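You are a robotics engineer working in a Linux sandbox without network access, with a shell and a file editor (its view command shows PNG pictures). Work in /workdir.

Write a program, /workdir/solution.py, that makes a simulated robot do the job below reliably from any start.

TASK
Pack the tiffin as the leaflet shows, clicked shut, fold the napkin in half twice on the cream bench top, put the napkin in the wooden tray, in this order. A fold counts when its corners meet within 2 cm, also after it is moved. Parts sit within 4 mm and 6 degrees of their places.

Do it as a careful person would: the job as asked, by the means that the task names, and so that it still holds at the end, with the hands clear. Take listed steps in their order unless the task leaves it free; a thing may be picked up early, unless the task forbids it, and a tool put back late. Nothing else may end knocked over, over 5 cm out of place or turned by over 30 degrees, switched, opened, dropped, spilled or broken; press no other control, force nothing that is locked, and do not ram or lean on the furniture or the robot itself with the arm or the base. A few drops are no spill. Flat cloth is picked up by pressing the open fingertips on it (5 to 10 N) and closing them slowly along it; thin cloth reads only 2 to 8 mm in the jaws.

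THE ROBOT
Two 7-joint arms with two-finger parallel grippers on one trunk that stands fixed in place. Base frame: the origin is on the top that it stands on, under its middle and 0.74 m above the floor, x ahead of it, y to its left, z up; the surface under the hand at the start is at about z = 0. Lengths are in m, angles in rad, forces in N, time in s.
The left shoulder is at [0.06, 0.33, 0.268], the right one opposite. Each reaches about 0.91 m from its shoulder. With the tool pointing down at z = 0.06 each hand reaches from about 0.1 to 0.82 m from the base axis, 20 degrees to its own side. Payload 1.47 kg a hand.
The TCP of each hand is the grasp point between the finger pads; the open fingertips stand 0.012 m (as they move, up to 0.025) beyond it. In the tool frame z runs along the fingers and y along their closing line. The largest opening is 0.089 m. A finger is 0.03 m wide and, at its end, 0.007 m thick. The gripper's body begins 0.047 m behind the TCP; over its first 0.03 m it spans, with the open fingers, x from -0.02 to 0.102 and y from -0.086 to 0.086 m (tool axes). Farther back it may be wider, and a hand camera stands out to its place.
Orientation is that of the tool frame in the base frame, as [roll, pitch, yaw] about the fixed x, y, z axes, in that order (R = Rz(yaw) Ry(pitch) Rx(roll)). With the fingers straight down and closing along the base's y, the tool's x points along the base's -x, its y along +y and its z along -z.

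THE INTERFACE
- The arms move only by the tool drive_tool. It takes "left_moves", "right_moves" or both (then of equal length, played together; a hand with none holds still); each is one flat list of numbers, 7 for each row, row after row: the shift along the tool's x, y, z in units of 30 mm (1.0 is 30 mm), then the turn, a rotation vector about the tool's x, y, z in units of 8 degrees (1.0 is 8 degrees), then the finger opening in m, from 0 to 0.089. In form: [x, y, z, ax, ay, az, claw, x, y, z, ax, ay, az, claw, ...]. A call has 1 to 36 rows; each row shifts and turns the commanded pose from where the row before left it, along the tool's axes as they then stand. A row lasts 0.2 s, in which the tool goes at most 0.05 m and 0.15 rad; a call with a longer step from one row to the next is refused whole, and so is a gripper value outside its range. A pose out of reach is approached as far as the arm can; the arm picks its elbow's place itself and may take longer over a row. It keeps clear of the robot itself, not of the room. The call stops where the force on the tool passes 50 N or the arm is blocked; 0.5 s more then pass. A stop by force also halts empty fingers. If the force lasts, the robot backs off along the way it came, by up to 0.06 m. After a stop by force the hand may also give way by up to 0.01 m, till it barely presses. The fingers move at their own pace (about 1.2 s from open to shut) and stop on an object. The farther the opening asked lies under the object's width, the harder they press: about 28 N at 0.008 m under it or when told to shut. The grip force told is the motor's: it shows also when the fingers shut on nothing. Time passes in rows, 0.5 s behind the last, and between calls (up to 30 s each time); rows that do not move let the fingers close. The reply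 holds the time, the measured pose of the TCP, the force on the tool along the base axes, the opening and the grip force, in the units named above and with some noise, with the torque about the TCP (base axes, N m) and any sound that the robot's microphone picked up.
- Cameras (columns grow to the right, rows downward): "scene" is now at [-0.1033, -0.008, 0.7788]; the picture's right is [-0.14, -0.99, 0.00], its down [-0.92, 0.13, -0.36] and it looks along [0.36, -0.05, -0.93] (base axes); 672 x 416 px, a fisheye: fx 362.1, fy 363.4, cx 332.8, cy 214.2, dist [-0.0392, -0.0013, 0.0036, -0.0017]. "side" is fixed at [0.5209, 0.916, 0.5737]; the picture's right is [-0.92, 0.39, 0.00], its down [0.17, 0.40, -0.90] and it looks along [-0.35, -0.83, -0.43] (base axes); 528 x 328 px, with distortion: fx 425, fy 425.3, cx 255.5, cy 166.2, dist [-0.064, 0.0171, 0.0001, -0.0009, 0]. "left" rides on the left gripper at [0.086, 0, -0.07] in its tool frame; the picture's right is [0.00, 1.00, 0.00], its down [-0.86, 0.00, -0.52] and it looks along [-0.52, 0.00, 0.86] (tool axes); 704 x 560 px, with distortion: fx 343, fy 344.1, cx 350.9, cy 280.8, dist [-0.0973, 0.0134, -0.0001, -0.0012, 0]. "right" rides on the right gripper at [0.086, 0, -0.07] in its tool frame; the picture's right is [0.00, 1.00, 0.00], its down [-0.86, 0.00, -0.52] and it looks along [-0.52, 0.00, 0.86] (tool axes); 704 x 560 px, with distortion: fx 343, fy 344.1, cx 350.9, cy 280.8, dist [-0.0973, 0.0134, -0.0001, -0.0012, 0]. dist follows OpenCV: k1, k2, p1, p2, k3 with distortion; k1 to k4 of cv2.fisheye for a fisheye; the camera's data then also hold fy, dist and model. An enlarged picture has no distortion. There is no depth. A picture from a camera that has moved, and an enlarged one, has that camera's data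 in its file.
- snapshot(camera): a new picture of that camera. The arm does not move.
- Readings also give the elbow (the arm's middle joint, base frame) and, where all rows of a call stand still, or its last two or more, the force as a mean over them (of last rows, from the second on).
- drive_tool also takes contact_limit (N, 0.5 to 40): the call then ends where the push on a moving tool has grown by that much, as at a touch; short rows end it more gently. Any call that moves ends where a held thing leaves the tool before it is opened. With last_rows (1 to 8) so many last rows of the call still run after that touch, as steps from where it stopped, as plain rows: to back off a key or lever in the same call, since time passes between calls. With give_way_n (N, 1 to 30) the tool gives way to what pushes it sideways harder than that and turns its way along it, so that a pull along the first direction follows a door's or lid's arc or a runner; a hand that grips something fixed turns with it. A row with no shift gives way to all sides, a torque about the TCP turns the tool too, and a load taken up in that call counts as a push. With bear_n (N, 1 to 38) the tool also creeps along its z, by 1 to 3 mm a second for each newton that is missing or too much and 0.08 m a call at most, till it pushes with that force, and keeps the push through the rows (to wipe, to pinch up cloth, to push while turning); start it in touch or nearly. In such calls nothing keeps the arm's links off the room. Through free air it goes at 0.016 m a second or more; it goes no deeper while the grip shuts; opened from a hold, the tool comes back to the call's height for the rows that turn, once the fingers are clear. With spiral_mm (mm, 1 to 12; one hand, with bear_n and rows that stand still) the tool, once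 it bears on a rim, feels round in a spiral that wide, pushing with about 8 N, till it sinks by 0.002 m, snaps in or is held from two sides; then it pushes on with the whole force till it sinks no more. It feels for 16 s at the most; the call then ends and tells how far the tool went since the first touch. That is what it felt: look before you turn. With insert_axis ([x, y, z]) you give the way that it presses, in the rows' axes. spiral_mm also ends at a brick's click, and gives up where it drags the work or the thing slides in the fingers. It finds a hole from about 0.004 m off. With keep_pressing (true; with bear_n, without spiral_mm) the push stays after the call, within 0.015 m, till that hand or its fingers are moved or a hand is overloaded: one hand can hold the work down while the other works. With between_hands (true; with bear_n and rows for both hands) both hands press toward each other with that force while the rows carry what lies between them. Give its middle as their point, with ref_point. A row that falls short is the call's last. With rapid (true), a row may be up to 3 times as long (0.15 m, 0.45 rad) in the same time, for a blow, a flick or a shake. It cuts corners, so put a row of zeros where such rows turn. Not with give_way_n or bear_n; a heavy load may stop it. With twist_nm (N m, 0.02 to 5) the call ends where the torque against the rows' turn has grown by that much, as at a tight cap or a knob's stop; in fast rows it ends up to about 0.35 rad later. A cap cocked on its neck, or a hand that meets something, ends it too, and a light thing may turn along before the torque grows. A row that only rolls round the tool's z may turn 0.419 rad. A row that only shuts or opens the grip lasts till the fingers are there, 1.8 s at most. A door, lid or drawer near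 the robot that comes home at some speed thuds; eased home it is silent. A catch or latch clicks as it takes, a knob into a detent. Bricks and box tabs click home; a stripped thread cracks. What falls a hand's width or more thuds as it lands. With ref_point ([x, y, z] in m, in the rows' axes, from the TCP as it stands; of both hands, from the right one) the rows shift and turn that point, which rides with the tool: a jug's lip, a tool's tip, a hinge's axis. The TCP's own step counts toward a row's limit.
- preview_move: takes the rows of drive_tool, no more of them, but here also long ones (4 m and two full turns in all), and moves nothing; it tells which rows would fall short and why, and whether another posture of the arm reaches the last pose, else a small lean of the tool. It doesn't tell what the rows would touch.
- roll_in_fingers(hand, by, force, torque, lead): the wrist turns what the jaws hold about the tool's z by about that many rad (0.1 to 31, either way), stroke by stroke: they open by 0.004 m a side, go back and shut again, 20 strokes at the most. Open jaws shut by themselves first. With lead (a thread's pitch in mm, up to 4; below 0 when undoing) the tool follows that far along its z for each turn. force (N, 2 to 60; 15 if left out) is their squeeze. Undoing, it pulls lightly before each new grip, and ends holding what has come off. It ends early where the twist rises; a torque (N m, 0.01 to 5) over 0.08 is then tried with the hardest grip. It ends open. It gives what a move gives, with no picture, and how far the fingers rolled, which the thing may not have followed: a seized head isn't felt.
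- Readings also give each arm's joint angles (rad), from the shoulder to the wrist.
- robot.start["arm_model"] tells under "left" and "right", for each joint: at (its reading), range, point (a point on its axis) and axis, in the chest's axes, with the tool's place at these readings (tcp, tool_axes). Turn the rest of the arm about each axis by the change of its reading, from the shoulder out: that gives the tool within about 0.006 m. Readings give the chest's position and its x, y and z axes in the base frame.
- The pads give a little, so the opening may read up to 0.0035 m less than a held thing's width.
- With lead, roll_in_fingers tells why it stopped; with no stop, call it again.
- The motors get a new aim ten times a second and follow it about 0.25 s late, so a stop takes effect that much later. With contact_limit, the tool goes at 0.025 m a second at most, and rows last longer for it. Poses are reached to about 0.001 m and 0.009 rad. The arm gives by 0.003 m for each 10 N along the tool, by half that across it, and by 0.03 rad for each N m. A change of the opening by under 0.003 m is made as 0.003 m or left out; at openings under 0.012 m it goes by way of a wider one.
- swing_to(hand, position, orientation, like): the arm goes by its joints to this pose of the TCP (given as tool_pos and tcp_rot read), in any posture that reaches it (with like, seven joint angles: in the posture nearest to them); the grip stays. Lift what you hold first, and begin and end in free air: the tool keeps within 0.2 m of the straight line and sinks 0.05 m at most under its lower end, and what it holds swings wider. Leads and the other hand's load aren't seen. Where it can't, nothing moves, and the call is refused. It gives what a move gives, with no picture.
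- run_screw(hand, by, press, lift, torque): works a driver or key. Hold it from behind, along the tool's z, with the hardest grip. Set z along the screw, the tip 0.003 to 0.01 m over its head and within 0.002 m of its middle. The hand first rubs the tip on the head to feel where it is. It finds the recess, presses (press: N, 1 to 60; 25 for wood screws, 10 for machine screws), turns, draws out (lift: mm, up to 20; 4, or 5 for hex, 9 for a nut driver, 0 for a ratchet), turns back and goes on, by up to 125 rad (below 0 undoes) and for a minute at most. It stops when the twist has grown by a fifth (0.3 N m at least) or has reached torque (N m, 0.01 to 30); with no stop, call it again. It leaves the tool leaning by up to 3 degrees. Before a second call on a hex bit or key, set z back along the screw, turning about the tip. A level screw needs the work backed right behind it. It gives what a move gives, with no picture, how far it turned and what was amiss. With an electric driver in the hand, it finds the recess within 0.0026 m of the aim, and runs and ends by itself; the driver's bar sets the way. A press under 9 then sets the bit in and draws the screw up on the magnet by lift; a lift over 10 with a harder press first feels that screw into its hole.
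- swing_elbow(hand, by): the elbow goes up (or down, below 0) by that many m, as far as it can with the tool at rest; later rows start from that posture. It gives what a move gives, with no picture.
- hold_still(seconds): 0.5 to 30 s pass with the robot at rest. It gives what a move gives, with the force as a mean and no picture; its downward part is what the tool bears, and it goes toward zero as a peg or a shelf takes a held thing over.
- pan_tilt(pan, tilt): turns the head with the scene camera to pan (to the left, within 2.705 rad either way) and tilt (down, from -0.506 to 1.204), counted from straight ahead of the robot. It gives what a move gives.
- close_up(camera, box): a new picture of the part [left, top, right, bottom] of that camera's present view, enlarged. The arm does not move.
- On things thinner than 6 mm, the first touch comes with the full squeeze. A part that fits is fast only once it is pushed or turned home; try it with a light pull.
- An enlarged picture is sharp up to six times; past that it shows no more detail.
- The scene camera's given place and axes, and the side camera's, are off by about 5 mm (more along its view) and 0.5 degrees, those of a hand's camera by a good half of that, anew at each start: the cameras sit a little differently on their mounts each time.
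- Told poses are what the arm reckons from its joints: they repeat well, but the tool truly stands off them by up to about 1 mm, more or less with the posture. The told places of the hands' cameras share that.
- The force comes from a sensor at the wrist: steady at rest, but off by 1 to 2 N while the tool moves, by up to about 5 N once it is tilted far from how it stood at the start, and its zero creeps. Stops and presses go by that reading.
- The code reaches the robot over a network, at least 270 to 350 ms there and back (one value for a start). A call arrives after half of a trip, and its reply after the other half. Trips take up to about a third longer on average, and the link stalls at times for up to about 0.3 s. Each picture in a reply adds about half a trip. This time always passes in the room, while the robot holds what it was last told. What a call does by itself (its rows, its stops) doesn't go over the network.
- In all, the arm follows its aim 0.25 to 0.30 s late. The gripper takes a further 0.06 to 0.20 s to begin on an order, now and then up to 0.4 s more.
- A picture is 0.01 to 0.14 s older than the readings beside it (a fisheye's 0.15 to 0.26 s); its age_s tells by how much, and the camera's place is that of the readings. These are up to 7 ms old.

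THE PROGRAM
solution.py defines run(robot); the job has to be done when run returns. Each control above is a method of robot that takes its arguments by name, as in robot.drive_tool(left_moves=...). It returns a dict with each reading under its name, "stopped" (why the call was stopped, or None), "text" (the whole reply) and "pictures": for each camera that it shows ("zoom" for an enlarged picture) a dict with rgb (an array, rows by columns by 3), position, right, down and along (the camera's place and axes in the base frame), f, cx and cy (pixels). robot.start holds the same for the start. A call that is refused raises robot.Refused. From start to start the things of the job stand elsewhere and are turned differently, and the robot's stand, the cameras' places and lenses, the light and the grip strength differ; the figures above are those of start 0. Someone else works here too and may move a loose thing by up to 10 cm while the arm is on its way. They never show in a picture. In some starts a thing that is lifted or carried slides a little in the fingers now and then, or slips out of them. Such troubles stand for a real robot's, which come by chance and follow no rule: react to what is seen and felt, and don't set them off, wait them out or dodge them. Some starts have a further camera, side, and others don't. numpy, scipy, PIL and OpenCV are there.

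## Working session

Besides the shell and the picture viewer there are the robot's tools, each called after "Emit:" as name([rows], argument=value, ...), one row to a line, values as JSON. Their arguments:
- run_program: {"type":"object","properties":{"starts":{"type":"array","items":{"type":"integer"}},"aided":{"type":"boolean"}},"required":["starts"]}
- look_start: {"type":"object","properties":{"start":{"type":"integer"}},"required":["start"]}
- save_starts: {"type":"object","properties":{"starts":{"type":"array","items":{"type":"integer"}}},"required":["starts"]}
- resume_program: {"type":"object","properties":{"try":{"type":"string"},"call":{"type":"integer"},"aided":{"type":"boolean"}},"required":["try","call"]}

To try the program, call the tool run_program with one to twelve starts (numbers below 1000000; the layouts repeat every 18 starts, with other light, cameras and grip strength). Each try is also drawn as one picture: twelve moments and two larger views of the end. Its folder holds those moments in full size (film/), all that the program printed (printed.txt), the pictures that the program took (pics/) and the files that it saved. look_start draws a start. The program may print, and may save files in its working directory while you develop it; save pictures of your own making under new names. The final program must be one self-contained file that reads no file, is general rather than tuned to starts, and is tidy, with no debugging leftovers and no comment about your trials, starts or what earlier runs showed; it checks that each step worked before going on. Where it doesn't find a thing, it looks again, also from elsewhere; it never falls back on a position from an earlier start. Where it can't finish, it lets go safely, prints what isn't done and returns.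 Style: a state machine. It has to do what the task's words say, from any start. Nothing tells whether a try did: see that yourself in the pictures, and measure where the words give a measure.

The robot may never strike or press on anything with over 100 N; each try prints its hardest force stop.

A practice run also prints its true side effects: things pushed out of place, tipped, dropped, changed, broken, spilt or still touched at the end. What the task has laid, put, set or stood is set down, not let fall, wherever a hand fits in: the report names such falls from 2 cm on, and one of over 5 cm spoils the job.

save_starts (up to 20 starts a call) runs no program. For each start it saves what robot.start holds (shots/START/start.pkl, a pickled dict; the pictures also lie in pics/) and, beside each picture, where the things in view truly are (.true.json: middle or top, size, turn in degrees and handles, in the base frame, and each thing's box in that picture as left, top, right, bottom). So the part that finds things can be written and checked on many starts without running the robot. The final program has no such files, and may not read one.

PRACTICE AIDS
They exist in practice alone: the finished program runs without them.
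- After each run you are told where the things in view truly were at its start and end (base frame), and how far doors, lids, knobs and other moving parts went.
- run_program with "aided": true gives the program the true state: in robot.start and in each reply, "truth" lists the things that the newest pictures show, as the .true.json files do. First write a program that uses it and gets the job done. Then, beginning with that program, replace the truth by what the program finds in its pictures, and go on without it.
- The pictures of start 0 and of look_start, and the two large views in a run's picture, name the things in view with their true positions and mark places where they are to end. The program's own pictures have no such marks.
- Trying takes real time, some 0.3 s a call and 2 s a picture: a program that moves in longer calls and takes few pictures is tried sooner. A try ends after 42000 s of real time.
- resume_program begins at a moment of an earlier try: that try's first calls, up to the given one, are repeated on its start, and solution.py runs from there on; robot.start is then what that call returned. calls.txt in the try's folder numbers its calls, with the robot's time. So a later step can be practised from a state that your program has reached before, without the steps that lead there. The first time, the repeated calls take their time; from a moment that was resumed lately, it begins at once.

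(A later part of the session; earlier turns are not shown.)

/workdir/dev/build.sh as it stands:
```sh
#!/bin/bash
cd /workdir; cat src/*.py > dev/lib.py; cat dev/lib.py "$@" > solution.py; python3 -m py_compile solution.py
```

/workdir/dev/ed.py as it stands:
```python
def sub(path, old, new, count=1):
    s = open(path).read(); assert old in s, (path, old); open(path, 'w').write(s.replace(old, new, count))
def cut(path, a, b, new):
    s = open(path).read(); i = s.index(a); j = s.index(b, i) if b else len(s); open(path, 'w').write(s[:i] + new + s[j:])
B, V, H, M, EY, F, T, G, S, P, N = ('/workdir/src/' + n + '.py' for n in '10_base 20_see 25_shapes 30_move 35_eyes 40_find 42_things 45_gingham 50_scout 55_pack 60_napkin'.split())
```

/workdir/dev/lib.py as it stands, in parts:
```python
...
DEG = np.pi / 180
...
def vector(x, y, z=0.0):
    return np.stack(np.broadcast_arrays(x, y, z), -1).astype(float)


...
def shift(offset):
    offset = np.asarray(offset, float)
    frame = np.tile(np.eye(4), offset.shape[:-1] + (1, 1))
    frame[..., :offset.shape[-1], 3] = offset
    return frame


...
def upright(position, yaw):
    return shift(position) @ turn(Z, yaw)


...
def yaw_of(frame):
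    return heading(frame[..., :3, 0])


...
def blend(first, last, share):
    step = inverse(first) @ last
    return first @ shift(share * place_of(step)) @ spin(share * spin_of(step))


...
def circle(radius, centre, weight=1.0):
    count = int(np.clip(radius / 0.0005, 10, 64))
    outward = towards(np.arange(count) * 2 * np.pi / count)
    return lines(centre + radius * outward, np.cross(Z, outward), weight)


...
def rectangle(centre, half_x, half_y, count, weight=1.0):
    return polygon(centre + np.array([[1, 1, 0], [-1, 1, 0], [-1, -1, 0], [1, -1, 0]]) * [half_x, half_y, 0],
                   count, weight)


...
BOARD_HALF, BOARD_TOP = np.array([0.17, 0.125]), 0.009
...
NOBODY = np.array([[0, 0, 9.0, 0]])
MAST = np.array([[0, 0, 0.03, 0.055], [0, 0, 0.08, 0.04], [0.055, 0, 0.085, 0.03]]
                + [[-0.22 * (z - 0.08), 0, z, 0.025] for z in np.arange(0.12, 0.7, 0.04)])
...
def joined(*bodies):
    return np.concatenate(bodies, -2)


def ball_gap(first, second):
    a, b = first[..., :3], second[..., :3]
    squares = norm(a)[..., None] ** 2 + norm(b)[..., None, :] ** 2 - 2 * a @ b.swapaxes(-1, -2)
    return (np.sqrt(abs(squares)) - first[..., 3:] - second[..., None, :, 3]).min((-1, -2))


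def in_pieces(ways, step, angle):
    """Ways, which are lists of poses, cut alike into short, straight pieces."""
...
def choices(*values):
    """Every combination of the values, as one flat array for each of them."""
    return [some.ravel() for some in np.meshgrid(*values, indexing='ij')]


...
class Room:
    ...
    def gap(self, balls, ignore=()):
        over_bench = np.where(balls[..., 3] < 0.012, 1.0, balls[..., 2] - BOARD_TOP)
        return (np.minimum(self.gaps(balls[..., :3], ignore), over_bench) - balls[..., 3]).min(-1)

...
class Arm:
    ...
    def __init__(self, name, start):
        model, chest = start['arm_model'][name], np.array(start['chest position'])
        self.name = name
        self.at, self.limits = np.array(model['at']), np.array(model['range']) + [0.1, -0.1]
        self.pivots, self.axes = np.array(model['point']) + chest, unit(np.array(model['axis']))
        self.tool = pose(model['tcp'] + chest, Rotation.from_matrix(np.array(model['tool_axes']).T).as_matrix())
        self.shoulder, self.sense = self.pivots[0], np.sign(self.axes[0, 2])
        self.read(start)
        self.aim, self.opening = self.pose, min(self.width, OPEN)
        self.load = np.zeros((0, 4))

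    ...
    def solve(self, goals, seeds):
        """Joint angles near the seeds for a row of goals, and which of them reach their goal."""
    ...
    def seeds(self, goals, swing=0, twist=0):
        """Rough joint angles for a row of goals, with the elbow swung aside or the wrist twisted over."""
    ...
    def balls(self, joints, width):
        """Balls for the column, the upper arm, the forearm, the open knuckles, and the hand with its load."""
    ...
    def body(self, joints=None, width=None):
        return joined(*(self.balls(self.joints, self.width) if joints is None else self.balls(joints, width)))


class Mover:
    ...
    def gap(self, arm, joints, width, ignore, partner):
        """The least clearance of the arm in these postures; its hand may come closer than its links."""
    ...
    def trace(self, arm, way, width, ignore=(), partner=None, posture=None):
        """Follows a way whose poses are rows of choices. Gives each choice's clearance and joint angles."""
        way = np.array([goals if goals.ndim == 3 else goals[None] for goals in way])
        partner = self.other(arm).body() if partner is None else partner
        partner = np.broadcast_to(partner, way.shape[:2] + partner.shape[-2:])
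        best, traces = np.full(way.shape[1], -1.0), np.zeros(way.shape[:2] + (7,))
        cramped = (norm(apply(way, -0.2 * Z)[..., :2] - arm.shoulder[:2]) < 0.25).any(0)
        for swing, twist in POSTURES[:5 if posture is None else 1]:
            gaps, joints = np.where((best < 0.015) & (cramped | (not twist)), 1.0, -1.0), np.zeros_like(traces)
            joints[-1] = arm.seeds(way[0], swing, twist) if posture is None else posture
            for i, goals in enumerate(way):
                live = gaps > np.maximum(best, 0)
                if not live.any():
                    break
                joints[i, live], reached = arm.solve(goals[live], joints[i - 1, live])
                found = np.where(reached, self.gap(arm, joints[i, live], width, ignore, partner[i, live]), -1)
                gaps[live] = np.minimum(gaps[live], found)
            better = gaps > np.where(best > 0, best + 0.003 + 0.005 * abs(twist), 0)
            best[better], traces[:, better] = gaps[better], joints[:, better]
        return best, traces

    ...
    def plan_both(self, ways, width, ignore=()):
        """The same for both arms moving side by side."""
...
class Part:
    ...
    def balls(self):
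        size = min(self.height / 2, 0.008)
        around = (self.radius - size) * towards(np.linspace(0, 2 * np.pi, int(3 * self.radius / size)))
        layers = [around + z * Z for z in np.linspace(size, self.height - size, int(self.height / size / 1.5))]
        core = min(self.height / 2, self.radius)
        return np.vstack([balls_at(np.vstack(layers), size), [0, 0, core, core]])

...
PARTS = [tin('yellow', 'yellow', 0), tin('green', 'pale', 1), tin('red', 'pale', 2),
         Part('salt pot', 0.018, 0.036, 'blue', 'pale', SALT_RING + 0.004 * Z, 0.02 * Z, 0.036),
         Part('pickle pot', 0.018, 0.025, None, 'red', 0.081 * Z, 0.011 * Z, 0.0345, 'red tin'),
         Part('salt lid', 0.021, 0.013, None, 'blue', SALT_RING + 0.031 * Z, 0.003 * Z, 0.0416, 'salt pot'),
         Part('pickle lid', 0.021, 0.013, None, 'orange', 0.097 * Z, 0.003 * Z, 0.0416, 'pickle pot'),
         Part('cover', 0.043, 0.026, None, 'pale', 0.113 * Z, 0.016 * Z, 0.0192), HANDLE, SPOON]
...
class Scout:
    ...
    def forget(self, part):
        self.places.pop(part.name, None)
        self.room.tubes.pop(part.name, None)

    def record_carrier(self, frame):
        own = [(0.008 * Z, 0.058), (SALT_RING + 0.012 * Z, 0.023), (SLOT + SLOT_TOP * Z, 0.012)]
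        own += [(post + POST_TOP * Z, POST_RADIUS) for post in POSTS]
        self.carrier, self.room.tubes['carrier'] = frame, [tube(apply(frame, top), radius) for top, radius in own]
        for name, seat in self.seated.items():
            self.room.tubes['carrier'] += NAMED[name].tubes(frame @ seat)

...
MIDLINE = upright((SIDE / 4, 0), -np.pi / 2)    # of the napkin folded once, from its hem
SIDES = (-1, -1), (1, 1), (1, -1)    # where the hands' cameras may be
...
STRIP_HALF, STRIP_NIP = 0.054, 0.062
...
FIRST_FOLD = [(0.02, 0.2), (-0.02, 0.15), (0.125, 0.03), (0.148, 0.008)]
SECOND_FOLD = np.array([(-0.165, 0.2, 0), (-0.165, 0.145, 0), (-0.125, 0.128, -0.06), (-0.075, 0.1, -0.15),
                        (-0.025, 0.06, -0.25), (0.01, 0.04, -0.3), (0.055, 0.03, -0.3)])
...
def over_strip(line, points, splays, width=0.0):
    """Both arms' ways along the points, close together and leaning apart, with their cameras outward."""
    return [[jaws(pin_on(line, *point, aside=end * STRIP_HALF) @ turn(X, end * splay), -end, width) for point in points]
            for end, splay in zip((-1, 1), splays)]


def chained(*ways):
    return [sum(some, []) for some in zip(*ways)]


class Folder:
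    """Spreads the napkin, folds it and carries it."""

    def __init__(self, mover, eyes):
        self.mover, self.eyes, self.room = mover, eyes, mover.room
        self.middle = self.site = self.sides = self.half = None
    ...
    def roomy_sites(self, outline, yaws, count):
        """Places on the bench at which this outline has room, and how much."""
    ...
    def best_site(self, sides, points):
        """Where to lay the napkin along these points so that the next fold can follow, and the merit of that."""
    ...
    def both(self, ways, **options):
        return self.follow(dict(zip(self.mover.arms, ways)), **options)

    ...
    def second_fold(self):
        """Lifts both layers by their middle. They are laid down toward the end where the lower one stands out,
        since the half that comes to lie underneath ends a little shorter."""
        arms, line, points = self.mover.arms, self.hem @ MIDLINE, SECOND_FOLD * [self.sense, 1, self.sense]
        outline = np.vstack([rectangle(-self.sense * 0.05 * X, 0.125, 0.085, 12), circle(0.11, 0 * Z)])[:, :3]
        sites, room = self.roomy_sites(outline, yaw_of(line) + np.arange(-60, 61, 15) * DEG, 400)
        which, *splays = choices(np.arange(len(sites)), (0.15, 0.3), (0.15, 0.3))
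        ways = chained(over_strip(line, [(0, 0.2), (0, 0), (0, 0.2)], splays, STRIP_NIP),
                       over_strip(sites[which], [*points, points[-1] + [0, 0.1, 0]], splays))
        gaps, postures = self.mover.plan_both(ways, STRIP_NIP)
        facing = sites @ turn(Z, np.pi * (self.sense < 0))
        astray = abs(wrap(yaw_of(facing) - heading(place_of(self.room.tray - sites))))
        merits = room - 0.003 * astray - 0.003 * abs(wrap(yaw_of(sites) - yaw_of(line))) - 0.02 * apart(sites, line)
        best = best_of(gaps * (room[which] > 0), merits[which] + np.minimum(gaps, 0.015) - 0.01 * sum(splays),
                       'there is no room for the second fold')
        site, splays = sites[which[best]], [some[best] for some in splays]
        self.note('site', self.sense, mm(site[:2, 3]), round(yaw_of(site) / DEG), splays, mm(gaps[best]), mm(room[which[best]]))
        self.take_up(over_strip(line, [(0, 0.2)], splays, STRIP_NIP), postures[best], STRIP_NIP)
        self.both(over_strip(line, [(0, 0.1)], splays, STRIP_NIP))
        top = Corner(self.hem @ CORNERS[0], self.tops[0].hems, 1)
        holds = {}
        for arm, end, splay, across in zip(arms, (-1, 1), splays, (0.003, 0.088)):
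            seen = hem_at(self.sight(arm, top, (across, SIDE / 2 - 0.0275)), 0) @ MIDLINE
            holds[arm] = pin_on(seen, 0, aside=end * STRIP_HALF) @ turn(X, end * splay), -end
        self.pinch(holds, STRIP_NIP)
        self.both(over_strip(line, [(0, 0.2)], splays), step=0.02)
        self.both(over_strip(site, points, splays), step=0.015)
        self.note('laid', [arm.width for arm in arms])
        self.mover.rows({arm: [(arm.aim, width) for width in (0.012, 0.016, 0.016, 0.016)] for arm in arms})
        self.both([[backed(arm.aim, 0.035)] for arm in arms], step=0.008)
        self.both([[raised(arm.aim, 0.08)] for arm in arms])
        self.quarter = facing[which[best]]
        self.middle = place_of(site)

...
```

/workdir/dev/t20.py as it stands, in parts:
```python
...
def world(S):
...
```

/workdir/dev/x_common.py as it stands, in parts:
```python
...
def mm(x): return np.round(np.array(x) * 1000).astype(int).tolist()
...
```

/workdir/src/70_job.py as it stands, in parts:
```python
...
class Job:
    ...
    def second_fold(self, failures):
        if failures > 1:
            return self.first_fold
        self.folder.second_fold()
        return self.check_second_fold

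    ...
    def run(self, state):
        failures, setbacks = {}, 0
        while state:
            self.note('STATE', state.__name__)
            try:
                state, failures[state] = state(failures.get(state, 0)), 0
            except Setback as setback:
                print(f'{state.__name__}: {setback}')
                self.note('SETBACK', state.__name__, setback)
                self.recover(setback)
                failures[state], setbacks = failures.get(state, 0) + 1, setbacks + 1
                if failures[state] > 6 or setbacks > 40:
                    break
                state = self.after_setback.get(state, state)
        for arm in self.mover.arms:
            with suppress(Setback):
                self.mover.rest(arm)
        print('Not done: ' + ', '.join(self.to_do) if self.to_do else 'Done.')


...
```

```bash
cd /workdir
PYTHONPATH=dev python3 - <<'EOF'
from ed import *
J='/workdir/src/70_job.py'
sub(J,"""                state, failures[state] = state(failures.get(state, 0)), 0
""","""                following = state(failures.get(state, 0))
                state, failures = following, {**failures, state: 0}
""")
EOF
dev/build.sh; cat > dev/t40.py <<'EOF'
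# offline: plan fold 1 and fold 2 in every layout, tiffin parked
from t20 import *
def parked(S):
    m,k,p,t=world(S)
    for part in PARTS: k.forget(part); k.seated[part.name]=shift(part.seat)
    k.record_carrier(m.room.board@upright(vector(0.07,0.04,BOARD_TOP),np.pi))
    f=Folder(m,None); f.note=lambda *a: print(*a,end=' | ')
    return m,k,f,t
class Stop(Exception): pass
def stop(*a,**k): raise Stop
if __name__=='__main__':
  for S in map(int,sys.argv[1:]):
    m,k,f,t=parked(S); t0=time.time()
    print(S,'tray',mm(m.room.tray[:2,3]),round(yaw_of(m.room.tray)/DEG),'board',mm(m.room.board[:2,3]),'leaf',mm(m.room.leaflet[:2,3]),end=' ')
    sites=[f.best_site(sides,FIRST_FOLD) for sides in SIDES]
    site,merit=max(sites,key=lambda s:s[1]); print('site1',mm(site[:2,3]),round(yaw_of(site)/DEG),np.round([s[1] for s in sites],3),end=' || ')
    f.hem=site; f.take_up=stop
    for f.sense in (1,-1):
        try: f.second_fold()
        except Stop: pass
        except Setback as e: print(f.sense,'NO ROOM',end=' | ')
    print(f'{time.time()-t0:.0f}s',flush=True)
EOF
cd dev; (python3 t40.py 0 1 2 3 4 5 6 7 8 > /tmp/a.txt & python3 t40.py 9 10 11 12 13 14 15 16 17 > /tmp/b.txt; wait); cat /tmp/a.txt /tmp/b.txt | sed 's/np.float64//g'
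```

```text
0 tray [311, -555] -101 board [352, 175] leaf [493, -270] site1 [245, -5] -90 [0.052 0.052 0.052] || site 1 [290, -95] -165 [(0.3), (0.3)] 15 20 | site -1 [260, -95] 165 [(0.3), (0.15)] 17 20 | 27s
1 tray [317, -454] -84 board [345, 272] leaf [507, -180] site1 [260, -39] -90 [0.052 0.052 0.052] || site 1 [290, 6] -180 [(0.3), (0.15)] 7 20 | site -1 [305, -84] 150 [(0.3), (0.15)] 15 20 | 23s
2 tray [319, -227] -88 board [350, 475] leaf [502, 3] site1 [320, 83] -90 [0.052 0.052 0.048] || site 1 [260, 38] -165 [(0.15), (0.3)] 2 20 | site -1 [350, 53] 150 [(0.15), (0.3)] 15 20 | 24s
3 tray [329, -225] -90 board [350, 475] leaf [495, 15] site1 [290, 115] -90 [0.052 0.052 0.049] || site 1 [275, 70] 165 [(0.3), (0.15)] 4 20 | site -1 [350, 55] 150 [(0.3), (0.15)] 15 20 | 23s
4 tray [312, -454] -92 board [352, 275] leaf [496, -142] site1 [260, -39] -90 [0.052 0.052 0.052] || site 1 [290, 6] -180 [(0.3), (0.15)] 7 20 | site -1 [305, -84] 150 [(0.3), (0.15)] 15 20 | 25s
5 tray [326, -224] -88 board [350, 475] leaf [519, 80] site1 [320, 86] -90 [0.052 0.052 0.052] || site 1 [290, 41] -150 [(0.15), (0.3)] 13 20 | site -1 [350, 56] 150 [(0.15), (0.3)] 15 20 | 27s
6 tray [260, -611] -93 board [344, 174] leaf [481, -260] site1 [275, -61] -90 [0.052 0.052 0.052] || 1 NO ROOM | site -1 [275, -91] 165 [(0.3), (0.15)] 18 20 | 28s
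7 tray [332, -260] -90 board [350, 475] leaf [502, 68] site1 [320, 80] -90 [0.052 0.052 0.05 ] || site 1 [275, 50] -150 [(0.15), (0.3)] 4 20 | site -1 [350, 65] 165 [(0.3), (0.15)] 18 20 | 26s
8 tray [315, -224] -90 board [350, 475] leaf [483, 35] site1 [290, 116] -90 [0.052 0.047 0.047] || 1 NO ROOM | site -1 [335, 26] 150 [(0.3), (0.15)] 15 20 | 22s
9 tray [308, -254] -102 board [350, 475] leaf [490, 3] site1 [305, 71] -90 [0.052 0.052 0.048] || site 1 [260, 26] -165 [(0.15), (0.3)] 10 20 | site -1 [350, 56] -180 [(0.3), (0.15)] 16 20 | 24s
10 tray [308, -428] -84 board [351, 274] leaf [503, -188] site1 [245, -28] -90 [0.052 0.052 0.052] || site 1 [290, -28] -180 [(0.15), (0.3)] 18 20 | site -1 [275, -58] -180 [(0.15), (0.3)] 18 20 | 23s
11 tray [307, -456] -82 board [352, 275] leaf [506, -99] site1 [230, -11] -90 [0.052 0.052 0.052] || site 1 [290, -71] -165 [(0.15), (0.3)] 16 20 | site -1 [275, -71] 165 [(0.15), (0.3)] 18 20 | 25s
12 tray [326, -447] -89 board [352, 275] leaf [497, -128] site1 [275, -62] -90 [0.052 0.052 0.052] || site 1 [275, -47] -180 [(0.15), (0.3)] 16 20 | site -1 [290, -122] 150 [(0.3), (0.15)] 15 20 | 26s
13 tray [316, -258] -91 board [350, 475] leaf [505, 46] site1 [320, 82] -90 [0.052 0.052 0.052] || site 1 [290, -8] -150 [(0.3), (0.15)] 8 20 | site -1 [365, 37] 150 [(0.15), (0.3)] 15 20 | 25s
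14 tray [308, -240] -87 board [350, 475] leaf [495, 20] site1 [305, 70] -90 [0.052 0.052 0.052] || site 1 [245, 25] -165 [(0.15), (0.3)] 1 20 | site -1 [350, 25] 150 [(0.3), (0.15)] 15 20 | 26s
15 tray [313, -199] -80 board [350, 475] leaf [484, 28] site1 [275, 186] -90 [0.052 0.048 0.048] || site 1 [245, 36] -165 [(0.15), (0.3)] 3 20 | site -1 [335, 81] 150 [(0.3), (0.15)] 15 20 | 25s
16 tray [320, -253] -92 board [350, 475] leaf [482, 39] site1 [275, 177] -90 [0.052 0.05  0.048] || site 1 [260, 27] -165 [(0.15), (0.3)] 6 20 | site -1 [335, 102] 150 [(0.3), (0.15)] 15 20 | 25s
17 tray [264, -183] -85 board [300, 525] leaf [459, 64] site1 [290, 172] -100 [0.05 0.04 0.04] || 1 NO ROOM | site -1 [320, 97] 155 [(0.3), (0.15)] 12 20 | 20s
```

```bash
cd /workdir/dev; cat > t41.py <<'EOF'
from t40 import *
for S in map(int,sys.argv[1:]):
    m,k,f,t=parked(S); t0=time.time()
    site1,merit=f.best_site(SIDES[0],FIRST_FOLD); line=site1@MIDLINE
    sense=1; points=SECOND_FOLD*[sense,1,sense]
    outline = np.vstack([rectangle(-sense * 0.05 * X, 0.125, 0.085, 12), circle(0.11, 0 * Z)])[:, :3]
    sites,room=f.roomy_sites(outline, np.arange(90,271,15)*DEG, 2500)
    print(S,'roomy',(room>=0.02).sum(),(room>0).sum())
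    sites=sites[room>0]; room=room[room>0]
    for splays in ((.15,.3),(.3,.15),(.3,.3),(.15,.15),(.45,.0),(0,.45)):
        g,_=m.plan_both(over_strip(sites,[*points,points[-1]+[0,0.1,0]],splays),STRIP_NIP)
        g2,_=m.plan_both(over_strip(sites,[*points,points[-1]+[0,0.1,0]],splays),0.016)
        o=np.argsort(-g)[:4]
        print(splays,(g>0).sum(),(g2>0).sum(),[(mm(sites[i,:2,3]),round(yaw_of(sites[i])/DEG),mm(g[i]),mm(room[i])) for i in o], mm(g2.max()))
    print(f'{time.time()-t0:.0f}s',flush=True)
EOF
(python3 t41.py 6 8 > /tmp/a.txt & python3 t41.py 17 14 > /tmp/b.txt; wait); cat /tmp/a.txt /tmp/b.txt
```

```text
6 roomy 1125 2081
(0.15, 0.3) 34 34 [([320, -76], 105, 20, 15), ([335, -61], 105, 20, 0), ([350, -76], 105, 20, 6), ([320, -61], 105, 20, 0)] 20
(0.3, 0.15) 57 57 [([290, -91], -165, 20, 5), ([305, -61], 180, 20, 0), ([290, -76], -165, 20, 0), ([290, -91], 105, 20, 20)] 20
(0.3, 0.3) 47 47 [([305, -151], -135, 36, 3), ([320, -76], 105, 34, 15), ([335, -61], 105, 33, 0), ([335, -76], 105, 32, 15)] 36
(0.15, 0.15) 8 8 [([290, -61], 150, 0, 0), ([275, -76], 135, 0, 15), ([305, -61], 135, 0, 0), ([290, -76], 135, 0, 14)] 0
(0.45, 0.0) 89 89 [([290, -91], -165, 21, 5), ([305, -61], 165, 21, 0), ([290, -76], 150, 21, 5), ([290, -61], 150, 21, 0)] 21
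(0, 0.45) 18 18 [([275, -151], -120, 13, 9), ([290, -151], -120, 13, 9), ([305, -151], -120, 11, 9), ([320, -151], -120, 10, 9)] 13
61s
8 roomy 1002 1702
(0.15, 0.3) 70 70 [([305, 86], -105, 20, 20), ([305, 71], -105, 20, 20), ([290, 86], -105, 20, 20), ([320, 86], -105, 20, 19)] 20
(0.3, 0.15) 55 55 [([320, 71], -105, 20, 20), ([335, 86], -105, 20, 6), ([335, 71], -105, 19, 7), ([335, 56], -90, 12, 20)] 20
(0.3, 0.3) 48 48 [([320, 71], -105, 32, 20), ([320, 41], -90, 28, 20), ([335, 41], -105, 28, 9), ([335, 56], -105, 26, 8)] 32
(0.15, 0.15) 2 2 [([290, 41], -150, 0, 0), ([275, 71], -135, 0, 17), ([350, 146], -105, -1000, 1), ([320, 206], 120, -1000, 1)] 0
(0.45, 0.0) 32 32 [([320, 11], -120, 11, 0), ([320, 116], 120, 5, 7), ([305, 131], 120, 4, 19), ([275, 131], 120, 4, 20)] 13
(0, 0.45) 88 88 [([290, 41], -150, 21, 0), ([275, 71], -150, 20, 11), ([260, 101], -105, 19, 20), ([275, 101], -105, 19, 20)] 21
50s
17 roomy 824 1470
(0.15, 0.3) 25 25 [([305, 82], -105, 20, 20), ([290, 97], -105, 20, 20), ([290, 82], -105, 19, 20), ([305, 67], -105, 19, 20)] 20
(0.3, 0.15) 11 11 [([335, 82], -105, 20, 1), ([320, 67], -105, 19, 14), ([335, 67], -105, 17, 1), ([305, 52], -105, 9, 8)] 20
(0.3, 0.3) 15 15 [([320, 67], -105, 17, 14), ([305, 82], -105, 12, 20), ([305, 67], -105, 9, 20), ([305, 97], -105, 9, 20)] 17
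(0.15, 0.15) 0 0 [([245, 187], 165, -1000, 20), ([245, 157], 165, -1000, 20), ([245, 67], -135, -1000, 20), ([245, 217], 165, -1000, 20)] -1000
(0.45, 0.0) 8 8 [([260, 127], 120, 3, 5), ([290, 142], 120, 3, 11), ([275, 142], 120, 2, 18), ([290, 157], 120, 1, 11)] 3
(0, 0.45) 39 39 [([275, 97], -105, 18, 20), ([290, 97], -105, 17, 20), ([260, 97], -105, 17, 20), ([275, 82], -105, 17, 20)] 18
41s
14 roomy 1273 2051
(0.15, 0.3) 102 102 [([305, 85], -105, 20, 20), ([290, 85], -105, 20, 20), ([320, 85], -105, 20, 20), ([305, 70], -105, 20, 20)] 20
(0.3, 0.15) 78 78 [([350, 70], -105, 20, 9), ([320, 70], -105, 20, 20), ([335, 85], -105, 20, 20), ([335, 70], -105, 19, 20)] 20
(0.3, 0.3) 96 96 [([335, 55], -105, 38, 20), ([335, 70], -105, 37, 20), ([335, 40], -105, 37, 20), ([320, 40], -90, 35, 20)] 38
(0.15, 0.15) 5 5 [([290, 55], -150, 0, 10), ([290, 40], -150, 0, 10), ([290, 70], -135, 0, 17), ([305, 100], -135, 0, 3)] 0
(0.45, 0.0) 53 53 [([320, 10], -120, 12, 12), ([290, 10], 165, 6, 12), ([320, -5], -120, 5, 11), ([320, 115], 120, 5, 16)] 12
(0, 0.45) 136 136 [([290, 40], -150, 21, 10), ([290, 55], -150, 21, 10), ([305, 115], -135, 21, 2), ([290, 70], -150, 21, 9)] 21
64s
```

```bash
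cd /workdir; PYTHONPATH=dev python3 - <<'EOF'
from ed import *
sub(N,"""yaw_of(line) + np.arange(-60, 61, 15) * DEG, 400)
        which, *splays = choices(np.arange(len(sites)), (0.15, 0.3), (0.15, 0.3))
""","""yaw_of(line) + np.arange(-90, 91, 15) * DEG, 1200)
        which, manner = choices(np.arange(len(sites)), range(3))
        splays = np.array([(0.15, 0.3), (0.3, 0.15), (0.3, 0.3)])[manner].T
""")
sub(N,"site, splays = sites[which[best]], [some[best] for some in splays]","site, splays = sites[which[best]], splays[:, best]")
EOF
dev/build.sh; ls runs/095_start17/pics | head -30; cat dev/mont.py; cd dev; (python3 t40.py 0 2 6 > /tmp/a.txt & python3 t40.py 8 14 17 > /tmp/b.txt; wait); cat /tmp/a.txt /tmp/b.txt | cut -d'|' -f3-
```

```text
452_zoom.json
452_zoom.png
453_left.json
453_left.png
454_right.json
454_right.png
457_zoom.json
457_zoom.png
477_zoom.json
477_zoom.png
483_zoom.json
483_zoom.png
484_zoom.json
484_zoom.png
501_zoom.json
501_zoom.png
506_zoom.json
506_zoom.png
512_zoom.json
512_zoom.png
513_zoom.json
513_zoom.png
526_zoom.json
526_zoom.png
528_zoom.json
528_zoom.png
530_zoom.json
530_zoom.png
532_zoom.json
532_zoom.png
import sys,cv2,numpy as np,glob
# usage: mont.py out cols size [rot] files...
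out=sys.argv[1]; cols=int(sys.argv[2]); size=int(sys.argv[3]); fs=sys.argv[4:]
rot=False
if fs[0]=='rot': rot=True; fs=fs[1:]
ims=[]
for f in fs:
    i=cv2.imread(f)
    if rot: i=i[::-1,::-1].copy()
    k=size/max(i.shape[:2]); i=cv2.resize(i,None,fx=k,fy=k,interpolation=cv2.INTER_AREA if k<1 else cv2.INTER_CUBIC)
    cv2.putText(i,f.split('/')[-1][:-4],(3,14),0,0.5,(0,255,0),1)
    ims.append(i)
H=max(i.shape[0] for i in ims); W=max(i.shape[1] for i in ims)
ims=[cv2.copyMakeBorder(i,0,H-i.shape[0],0,W-i.shape[1],0) for i in ims]
while len(ims)%cols: ims.append(np.zeros_like(ims[0]))
cv2.imwrite(out,np.vstack([np.hstack(ims[r:r+cols]) for r in range(0,len(ims),cols)]))
 site 1 [290, -95] -165 [0.3 0.3] 15 20 | site -1 [245, -80] 165 [0.3  0.15] 18 20 | 47s
 site 1 [260, 23] -165 [0.15 0.3 ] 8 20 | site -1 [350, 53] 150 [0.15 0.3 ] 15 20 | 40s
 1 NO ROOM | site -1 [290, -106] 165 [0.3  0.15] 18 20 | 40s
 site 1 [260, 26] -165 [0.15 0.3 ] 9 20 | site -1 [335, 71] 150 [0.3  0.15] 15 20 | 45s
 site 1 [260, 25] -165 [0.15 0.3 ] 10 20 | site -1 [350, 25] 150 [0.3  0.15] 15 20 | 39s
 site 1 [260, 82] 170 [0.3  0.15] 5 12 | site -1 [320, 97] 155 [0.3  0.15] 12 20 | 35s
```

```bash
cd /workdir; PYTHONPATH=dev python3 - <<'EOF'
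from ed import *
sub(N,"""def chained(*ways):
    return [sum(some, []) for some in zip(*ways)]
""","""def chained(*ways):
    return [sum(some, []) for some in zip(*ways)]


def over_to(line, site, points, splays):
    \"\"\"Both arms' ways with the hanging strip, which turns as a whole, to the site and along the points there.\"\"\"
    frames = [blend(line, site @ shift(points[0][0] * X), share) for share in (0.25, 0.5, 0.75)]
    return chained(*[over_strip(frame, [(0, 0.2)], splays) for frame in frames], over_strip(site, points, splays))
""")
sub(N,"over_strip(sites[which], [*points, points[-1] + [0, 0.1, 0]], splays))","over_to(line, sites[which], [*points, points[-1] + [0, 0.1, 0]], splays))")
sub(N,"self.both(over_strip(site, points, splays), step=0.015)","self.both(over_to(line, site, points, splays), step=0.015)")
EOF
dev/build.sh; cd dev; (python3 t40.py 0 2 6 > /tmp/a.txt & python3 t40.py 8 14 17 > /tmp/b.txt; wait); cat /tmp/a.txt /tmp/b.txt | cut -d'|' -f3-; cd ..; python3 dev/mont.py v/a.png 2 500 runs/095_start17/pics/{501,477}_zoom.png
```

```text
 site 1 [290, -95] -165 [0.3 0.3] 15 20 | site -1 [245, -80] 165 [0.3  0.15] 18 20 | 51s
 site 1 [260, 23] -165 [0.15 0.3 ] 8 20 | site -1 [350, 68] 165 [0.3  0.15] 18 20 | 50s
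 1 NO ROOM | site -1 [290, -106] 165 [0.3  0.15] 18 20 | 48s
 site 1 [260, 26] -165 [0.15 0.3 ] 9 20 | site -1 [335, 26] 150 [0.3  0.15] 14 20 | 48s
 site 1 [260, 25] -165 [0.15 0.3 ] 10 20 | site -1 [350, 25] 150 [0.3  0.15] 16 20 | 51s
 site 1 [260, 82] 170 [0.3  0.15] 5 12 | site -1 [320, 97] 155 [0.3  0.15] 12 20 | 41s
```

View /workdir/v/a.png

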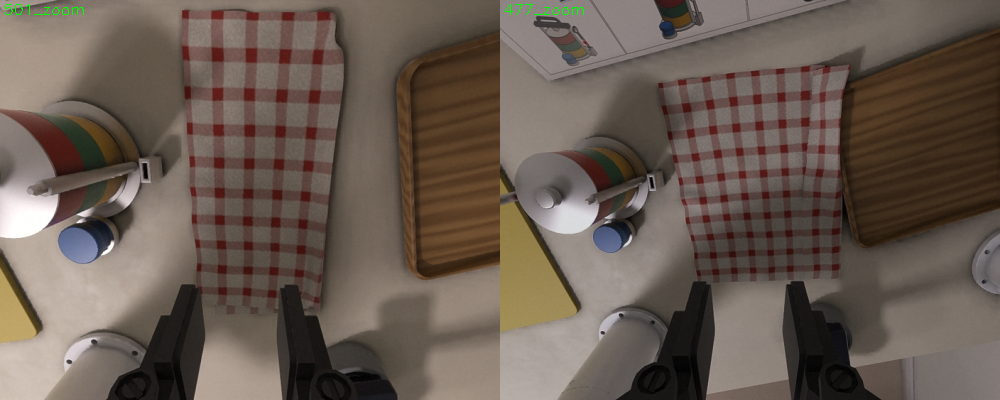

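```bash
cd /workdir/dev; cat > t42.py <<'EOF'
from t40 import *
def terms(m,arm,joints,width,partner):
    column, upper, fore, knuckles, hand = arm.balls(joints, width); links, wide = joined(upper, fore), joined(knuckles, hand)
    t=dict(hand=m.room.gap(hand), links=m.room.gap(links) - 0.01, self=ball_gap(wide, joined(column, upper)) - 0.02, hmast=ball_gap(wide, MAST) - 0.012, lmast=ball_gap(links, MAST) - 0.015, fore=ball_gap(fore, column) + 0.01, partner=ball_gap(joined(column, links, wide), partner) - 0.02)
    k=min(t,key=t.get); return k,mm(t[k])
def why2(m,ways,width):
    L,Rr=in_pieces(ways,0.1,0.6); out=[]
    for sl,sr in product((0,1,-1),repeat=2):
        jl=m.left.seeds(L[0][None],sl); jr=m.right.seeds(Rr[0][None],sr); msg='ok'
        for n,(a,b) in enumerate(zip(L,Rr)):
            jl,ol=m.left.solve(a[None],jl); jr,orr=m.right.solve(b[None],jr)
            if not ol[0]: msg=f'Lik@{n}/{len(L)}{np.round(jl[0],1)}'; break
            if not orr[0]: msg=f'Rik@{n}{np.round(jr[0],1)}'; break
            x=terms(m,m.left,jl[0],width,NOBODY); y=terms(m,m.right,jr[0],width,m.left.body(jl[0],width))
            if x[1]<0: msg=f'L{x}@{n}/{len(L)}'; break
            if y[1]<0: msg=f'R{y}@{n}/{len(L)}'; break
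        out.append(msg)
    return sorted(set(out))
if __name__=='__main__':
  for S,xy,yaw in ((6,(.29,-.091),105),(6,(.29,-.091),-165),(17,(.305,.082),-105),(8,(.305,.086),-105)):
    m,k,f,t=parked(S)
    site1,merit=f.best_site(SIDES[0],FIRST_FOLD); line=site1@MIDLINE; site=upright(xy,yaw*DEG); points=SECOND_FOLD
    for splays in ((.15,.3),(.3,.15),(.3,.3)):
        ways=chained(over_strip(line, [(0, 0.2), (0, 0), (0, 0.2)], splays, STRIP_NIP),over_to(line, site, [*points, points[-1] + [0, 0.1, 0]], splays))
        print(S,splays,why2(m,ways,STRIP_NIP))
EOF
python3 t42.py | cut -c1-330
```

```text
6 (0.15, 0.3) ["R('self', -7)@10/19", 'Rik@2[ 0.5 -0.6 -0.1  3.1  0.4  0.6  1.7]', 'Rik@2[ 0.9 -0.7 -0.8  3.1 -0.4  0.6  2.1]']
6 (0.3, 0.15) ['Rik@13[-0.2 -1.6  1.4  2.8  1.2  1.5  3. ]']
6 (0.3, 0.3) ["R('self', -7)@10/19", 'Rik@2[ 0.5 -0.6 -0.1  3.1  0.4  0.6  1.7]', 'Rik@2[ 0.9 -0.7 -0.8  3.1 -0.4  0.6  2.1]']
6 (0.15, 0.3) ['Lik@14/19[ 0.5  0.   0.5  2.5 -0.5  0.4  3. ]', 'Lik@14/19[ 1.3  0.  -0.2  2.5 -0.5  0.4  3. ]', 'Lik@14/19[ 2.5  0.2 -1.4  2.6 -0.1  0.3  3. ]', 'Rik@2[ 0.5 -0.6 -0.1  3.1  0.4  0.6  1.7]', 'Rik@2[ 0.9 -0.7 -0.8  3.1 -0.4  0.6  2.1]']
6 (0.3, 0.15) ['Lik@13/18[ 1.  -0.  -0.   2.7 -0.7  0.2  3. ]', 'Lik@13/18[ 1.7 -0.  -0.7  2.7 -0.7  0.2  3. ]', 'Rik@14[ 0.7 -0.4  0.   3.1  0.2  0.1  1.8]', 'Rik@14[ 0.9 -0.4 -0.6  3.1 -0.9  0.1  2.5]', 'Rik@15[ 0.4 -0.7  0.9  3.1  1.3  0.4  1.3]']
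6 (0.3, 0.3) ['Lik@14/19[ 0.9 -0.   0.1  2.7 -0.7  0.2  3. ]', 'Lik@14/19[ 1.7 -0.  -0.7  2.7 -0.7  0.2  3. ]', 'Rik@16[ 0.4 -0.8  0.7  3.1  1.5  0.5  1. ]', 'Rik@2[ 0.5 -0.6 -0.1  3.1  0.4  0.6  1.7]', 'Rik@2[ 0.9 -0.7 -0.8  3.1 -0.4  0.6  2.1]']
17 (0.15, 0.3) ['Lik@14/19[-0.3 -1.5  1.4  2.7  1.2  1.4  3. ]', "R('links', -25)@0/19", "R('links', -53)@0/19"]
17 (0.3, 0.15) ['Lik@11/19[ 0.1 -1.2  0.3  3.1  0.4  1.   2.9]', 'Lik@4/19[-0.  -0.5  0.6  2.9  0.9  0.8  1.2]', "R('links', -25)@0/19", "R('links', -5)@0/19"]
17 (0.3, 0.3) ['Lik@11/19[ 0.1 -1.2  0.3  3.1  0.4  1.   2.9]', 'Lik@4/19[-0.  -0.5  0.6  2.9  0.9  0.8  1.2]', "R('links', -25)@0/19", "R('links', -53)@0/19"]
8 (0.15, 0.3) ['Lik@14/19[-0.3 -1.5  1.4  2.7  1.2  1.4  3. ]', "R('links', -41)@0/19", "R('links', -87)@0/19"]
8 (0.3, 0.15) ['Lik@11/19[ 0.1 -1.2  0.3  3.1  0.3  1.   2.9]', 'Lik@11/19[-0.2 -1.3  0.5  3.1  0.7  1.1  2.7]', "R('links', -22)@0/19", "R('links', -59)@0/19"]
8 (0.3, 0.3) ['Lik@11/19[ 0.1 -1.2  0.3  3.1  0.3  1.   2.9]', 'Lik@11/19[-0.2 -1.3  0.5  3.1  0.7  1.1  2.7]', "R('links', -41)@0/19", "R('links', -87)@0/19"]
```

```bash
cd /workdir/dev; cp lib.py /tmp/lib0.py; sed -i 's/arm.shoulder\[:2\]) < 0.25).any(0)/arm.shoulder[:2]) < 0.45).any(0)/' lib.py;  (python3 t40.py 0 2 6 > /tmp/a.txt & python3 t40.py 8 14 17 > /tmp/b.txt; wait); cat /tmp/a.txt /tmp/b.txt | cut -d'|' -f3-;  cp /tmp/lib0.py lib.py; sed -i 's/\[0.1, -0.1\]/[0.04, -0.04]/' lib.py;  (python3 t40.py 0 2 6 > /tmp/a.txt & python3 t40.py 8 14 17 > /tmp/b.txt; wait); cat /tmp/a.txt /tmp/b.txt | cut -d'|' -f3-;  cp /tmp/lib0.py lib.py
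```

```text
 site 1 [290, -95] -165 [0.3 0.3] 15 20 | site -1 [245, -80] 165 [0.3  0.15] 18 20 | 53s
 site 1 [260, 23] -165 [0.15 0.3 ] 8 20 | site -1 [320, 68] -180 [0.15 0.3 ] 17 20 | 44s
 site 1 [275, -91] -180 [0.15 0.3 ] 2 20 | site -1 [290, -106] 165 [0.3  0.15] 18 20 | 63s
 site 1 [260, 26] -165 [0.15 0.3 ] 9 20 | site -1 [335, 26] 150 [0.3  0.15] 14 20 | 46s
 site 1 [260, 25] -165 [0.15 0.3 ] 10 20 | site -1 [350, 25] 150 [0.3  0.15] 16 20 | 44s
 site 1 [260, 82] 170 [0.3  0.15] 5 12 | site -1 [320, 97] 155 [0.3  0.15] 12 20 | 41s
 site 1 [275, -80] -180 [0.3 0.3] 14 20 | site -1 [245, -95] 165 [0.3  0.15] 18 20 | 47s
 site 1 [275, 113] 165 [0.15 0.3 ] 12 20 | site -1 [350, 68] 165 [0.3  0.15] 18 20 | 46s
 1 NO ROOM | site -1 [245, -91] 165 [0.3  0.15] 18 20 | 46s
 site 1 [260, 26] -165 [0.15 0.3 ] 8 20 | site -1 [320, 71] 165 [0.3  0.15] 16 20 | 45s
 site 1 [275, 100] 165 [0.15 0.3 ] 12 20 | site -1 [350, 25] 150 [0.3  0.15] 16 20 | 47s
 site 1 [260, 82] 170 [0.3  0.15] 4 12 | site -1 [320, 97] 155 [0.3  0.15] 12 20 | 39s
```

```bash
cd /workdir/dev; sed -i 's/for sl,sr in product((0,1,-1),repeat=2):/for sl,sr in PAIRS:/; s/seeds(L\[0\]\[None\],sl)/seeds(L[0][None],*sl)/; s/seeds(Rr\[0\]\[None\],sr)/seeds(Rr[0][None],*sr)/; s/^def why2/PAIRS=list(product([(0,1),(0,-1)],[(0,0),(1,0),(-1,0)]))\ndef why2/' t42.py; python3 t42.py | cut -c1-330
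```

```text
6 (0.15, 0.3) ["R('partner', -2)@1/19", "R('partner', -8)@3/19", 'Rik@2[ 0.5 -0.6 -0.1  3.1  0.4  0.6  1.7]', 'Rik@2[ 0.9 -0.7 -0.8  3.1 -0.4  0.6  2.1]']
6 (0.3, 0.15) ['Lik@0/18[ 0.3  0.4  0.9  1.7  3.  -0.9 -0.4]', 'Lik@8/18[ 1.2  1.  -0.8  0.8 -2.2 -1.5 -2. ]']
6 (0.3, 0.3) ['Lik@0/19[ 0.3  0.4  0.9  1.7  3.  -0.9 -0.4]', 'Lik@9/19[ 1.2  1.  -0.8  0.8 -2.2 -1.5 -1.9]', 'Rik@2[ 0.5 -0.6 -0.1  3.1  0.4  0.6  1.7]', 'Rik@2[ 0.9 -0.7 -0.8  3.1 -0.4  0.6  2.1]']
6 (0.15, 0.3) ["R('partner', -2)@1/19", "R('partner', -8)@3/19", 'Rik@2[ 0.5 -0.6 -0.1  3.1  0.4  0.6  1.7]', 'Rik@2[ 0.9 -0.7 -0.8  3.1 -0.4  0.6  2.1]']
6 (0.3, 0.15) ['Lik@0/18[ 0.3  0.4  0.9  1.7  3.  -0.9 -0.4]', "R('partner', -9)@13/18", 'Rik@14[ 0.7 -0.4  0.   3.1  0.2  0.1  1.8]', 'Rik@14[ 0.9 -0.4 -0.6  3.1 -0.9  0.1  2.5]']
6 (0.3, 0.3) ['Lik@0/19[ 0.3  0.4  0.9  1.7  3.  -0.9 -0.4]', "R('partner', -7)@15/19", 'Rik@2[ 0.5 -0.6 -0.1  3.1  0.4  0.6  1.7]', 'Rik@2[ 0.9 -0.7 -0.8  3.1 -0.4  0.6  2.1]']
17 (0.15, 0.3) ['Lik@0/19[ 0.5 -0.1  0.   2.2 -3.  -1.  -1.3]', 'Lik@0/19[ 1.2 -0.2 -0.6  2.2  3.  -1.  -1.2]']
17 (0.3, 0.15) ['Lik@0/19[ 1.7 -0.5 -1.   2.3  3.  -1.  -1. ]', "R('links', -25)@0/19", "R('links', -5)@0/19", "R('partner', -9)@14/19"]
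17 (0.3, 0.3) ['Lik@0/19[ 1.7 -0.5 -1.   2.3  3.  -1.  -1. ]', "R('links', -25)@0/19", "R('links', -53)@0/19", "R('partner', -2)@15/19"]
8 (0.15, 0.3) ['Lik@0/19[ 0.7 -0.  -0.   2.1 -3.  -1.  -1. ]', 'Lik@0/19[ 0.9 -0.  -0.2  2.1  3.  -1.  -0.9]']
8 (0.3, 0.15) ['Lik@0/19[ 1.7 -0.2 -1.   2.2  3.  -0.9 -0.9]', "R('links', -22)@0/19", "R('links', -59)@0/19", "R('partner', -1)@15/19"]
8 (0.3, 0.3) ['Lik@0/19[ 1.7 -0.2 -1.   2.2  3.  -0.9 -0.9]', "R('links', -41)@0/19", "R('links', -87)@0/19", "R('partner', -2)@15/19"]
```

```bash
cd /workdir/dev; sed -i 's/\[0.1, -0.1\]/[0.06, -0.06]/' lib.py; cat > t43.py <<'EOF'
from t40 import *
for S in map(int,sys.argv[1:]):
    m,k,f,t=parked(S)
    site1,merit=f.best_site(SIDES[0],FIRST_FOLD); line=site1@MIDLINE; t0=time.time()
    sense=1; points=SECOND_FOLD*[sense,1,sense]
    outline = np.vstack([rectangle(-sense * 0.04 * X, 0.12, 0.08, 12), circle(0.1, 0 * Z)])[:, :3]
    sites,room=f.roomy_sites(outline, yaw_of(line)+np.arange(-45,46,7.5)*DEG, 4000)
    sites=sites[room>0]; room=room[room>0]
    which,manner=choices(np.arange(len(sites)),range(4)); splays=np.array([(0.15, 0.3), (0.3, 0.15), (0.3, 0.3),(0.2,0.2)])[manner].T
    g,_=m.plan_both(over_strip(sites[which],points[-1:],splays),0.016)
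    o=np.argsort(-np.where(g>0,np.minimum(g,0.015)+room[which],-1))[:min(600,(g>0).sum())]; which=which[o]; splays=splays[:,o]
    print(S,'sites',len(sites),'end ok',(g>0).sum(),f'{time.time()-t0:.0f}s')
    ways=chained(over_strip(line, [(0, 0.2), (0, 0), (0, 0.2)], splays, STRIP_NIP),over_to(line, sites[which], [*points, points[-1] + [0, 0.1, 0]], splays))
    g,_=m.plan_both(ways,STRIP_NIP); o=np.argsort(-np.minimum(g,.015)-room[which])[:6]
    print((g>0).sum(),[(mm(sites[which[i],:2,3]),round(yaw_of(sites[which[i]])/DEG),splays[:,i].tolist(),mm(g[i]),mm(room[which[i]])) for i in o])
    print(f'{time.time()-t0:.0f}s',flush=True)
EOF
(python3 t43.py 6 8 > /tmp/a.txt & python3 t43.py 17 2 > /tmp/b.txt; wait); cat /tmp/a.txt /tmp/b.txt; cp /tmp/lib0.py lib.py
```

```text
6 sites 2355 end ok 1495 16s
13 [([290, -76], -172, [0.3, 0.3], 22, 20), ([275, -76], -180, [0.3, 0.3], 14, 20), ([275, -91], -165, [0.3, 0.3], 14, 20), ([290, -91], -165, [0.3, 0.3], 13, 19), ([305, -76], 173, [0.3, 0.3], 15, 15), ([290, -76], 135, [0.3, 0.15], 7, 17)]
20s
8 sites 2046 end ok 1881 13s
12 [([290, 11], -172, [0.15, 0.3], 13, 20), ([275, 101], 165, [0.2, 0.2], 9, 20), ([290, 71], -135, [0.15, 0.3], 10, 17), ([275, 71], -135, [0.15, 0.3], 5, 20), ([275, 56], 158, [0.2, 0.2], 4, 20), ([260, 86], 165, [0.2, 0.2], 3, 20)]
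17s
17 sites 1726 end ok 816 12s
10 [([275, 82], 163, [0.2, 0.2], 9, 8), ([275, 97], 163, [0.15, 0.3], 9, 9), ([275, 67], 163, [0.3, 0.15], 9, 8), ([275, 67], 163, [0.2, 0.2], 8, 8), ([275, 82], 163, [0.3, 0.3], 5, 8), ([275, 82], 163, [0.15, 0.3], 5, 8)]
15s
2 sites 2384 end ok 2670 14s
20 [([305, 8], -172, [0.15, 0.3], 17, 20), ([290, 8], -172, [0.15, 0.3], 14, 20), ([290, 38], -142, [0.15, 0.3], 14, 20), ([305, 23], -142, [0.15, 0.3], 12, 19), ([290, 53], -150, [0.15, 0.3], 9, 20), ([290, 68], -135, [0.15, 0.3], 7, 20)]
19s
```

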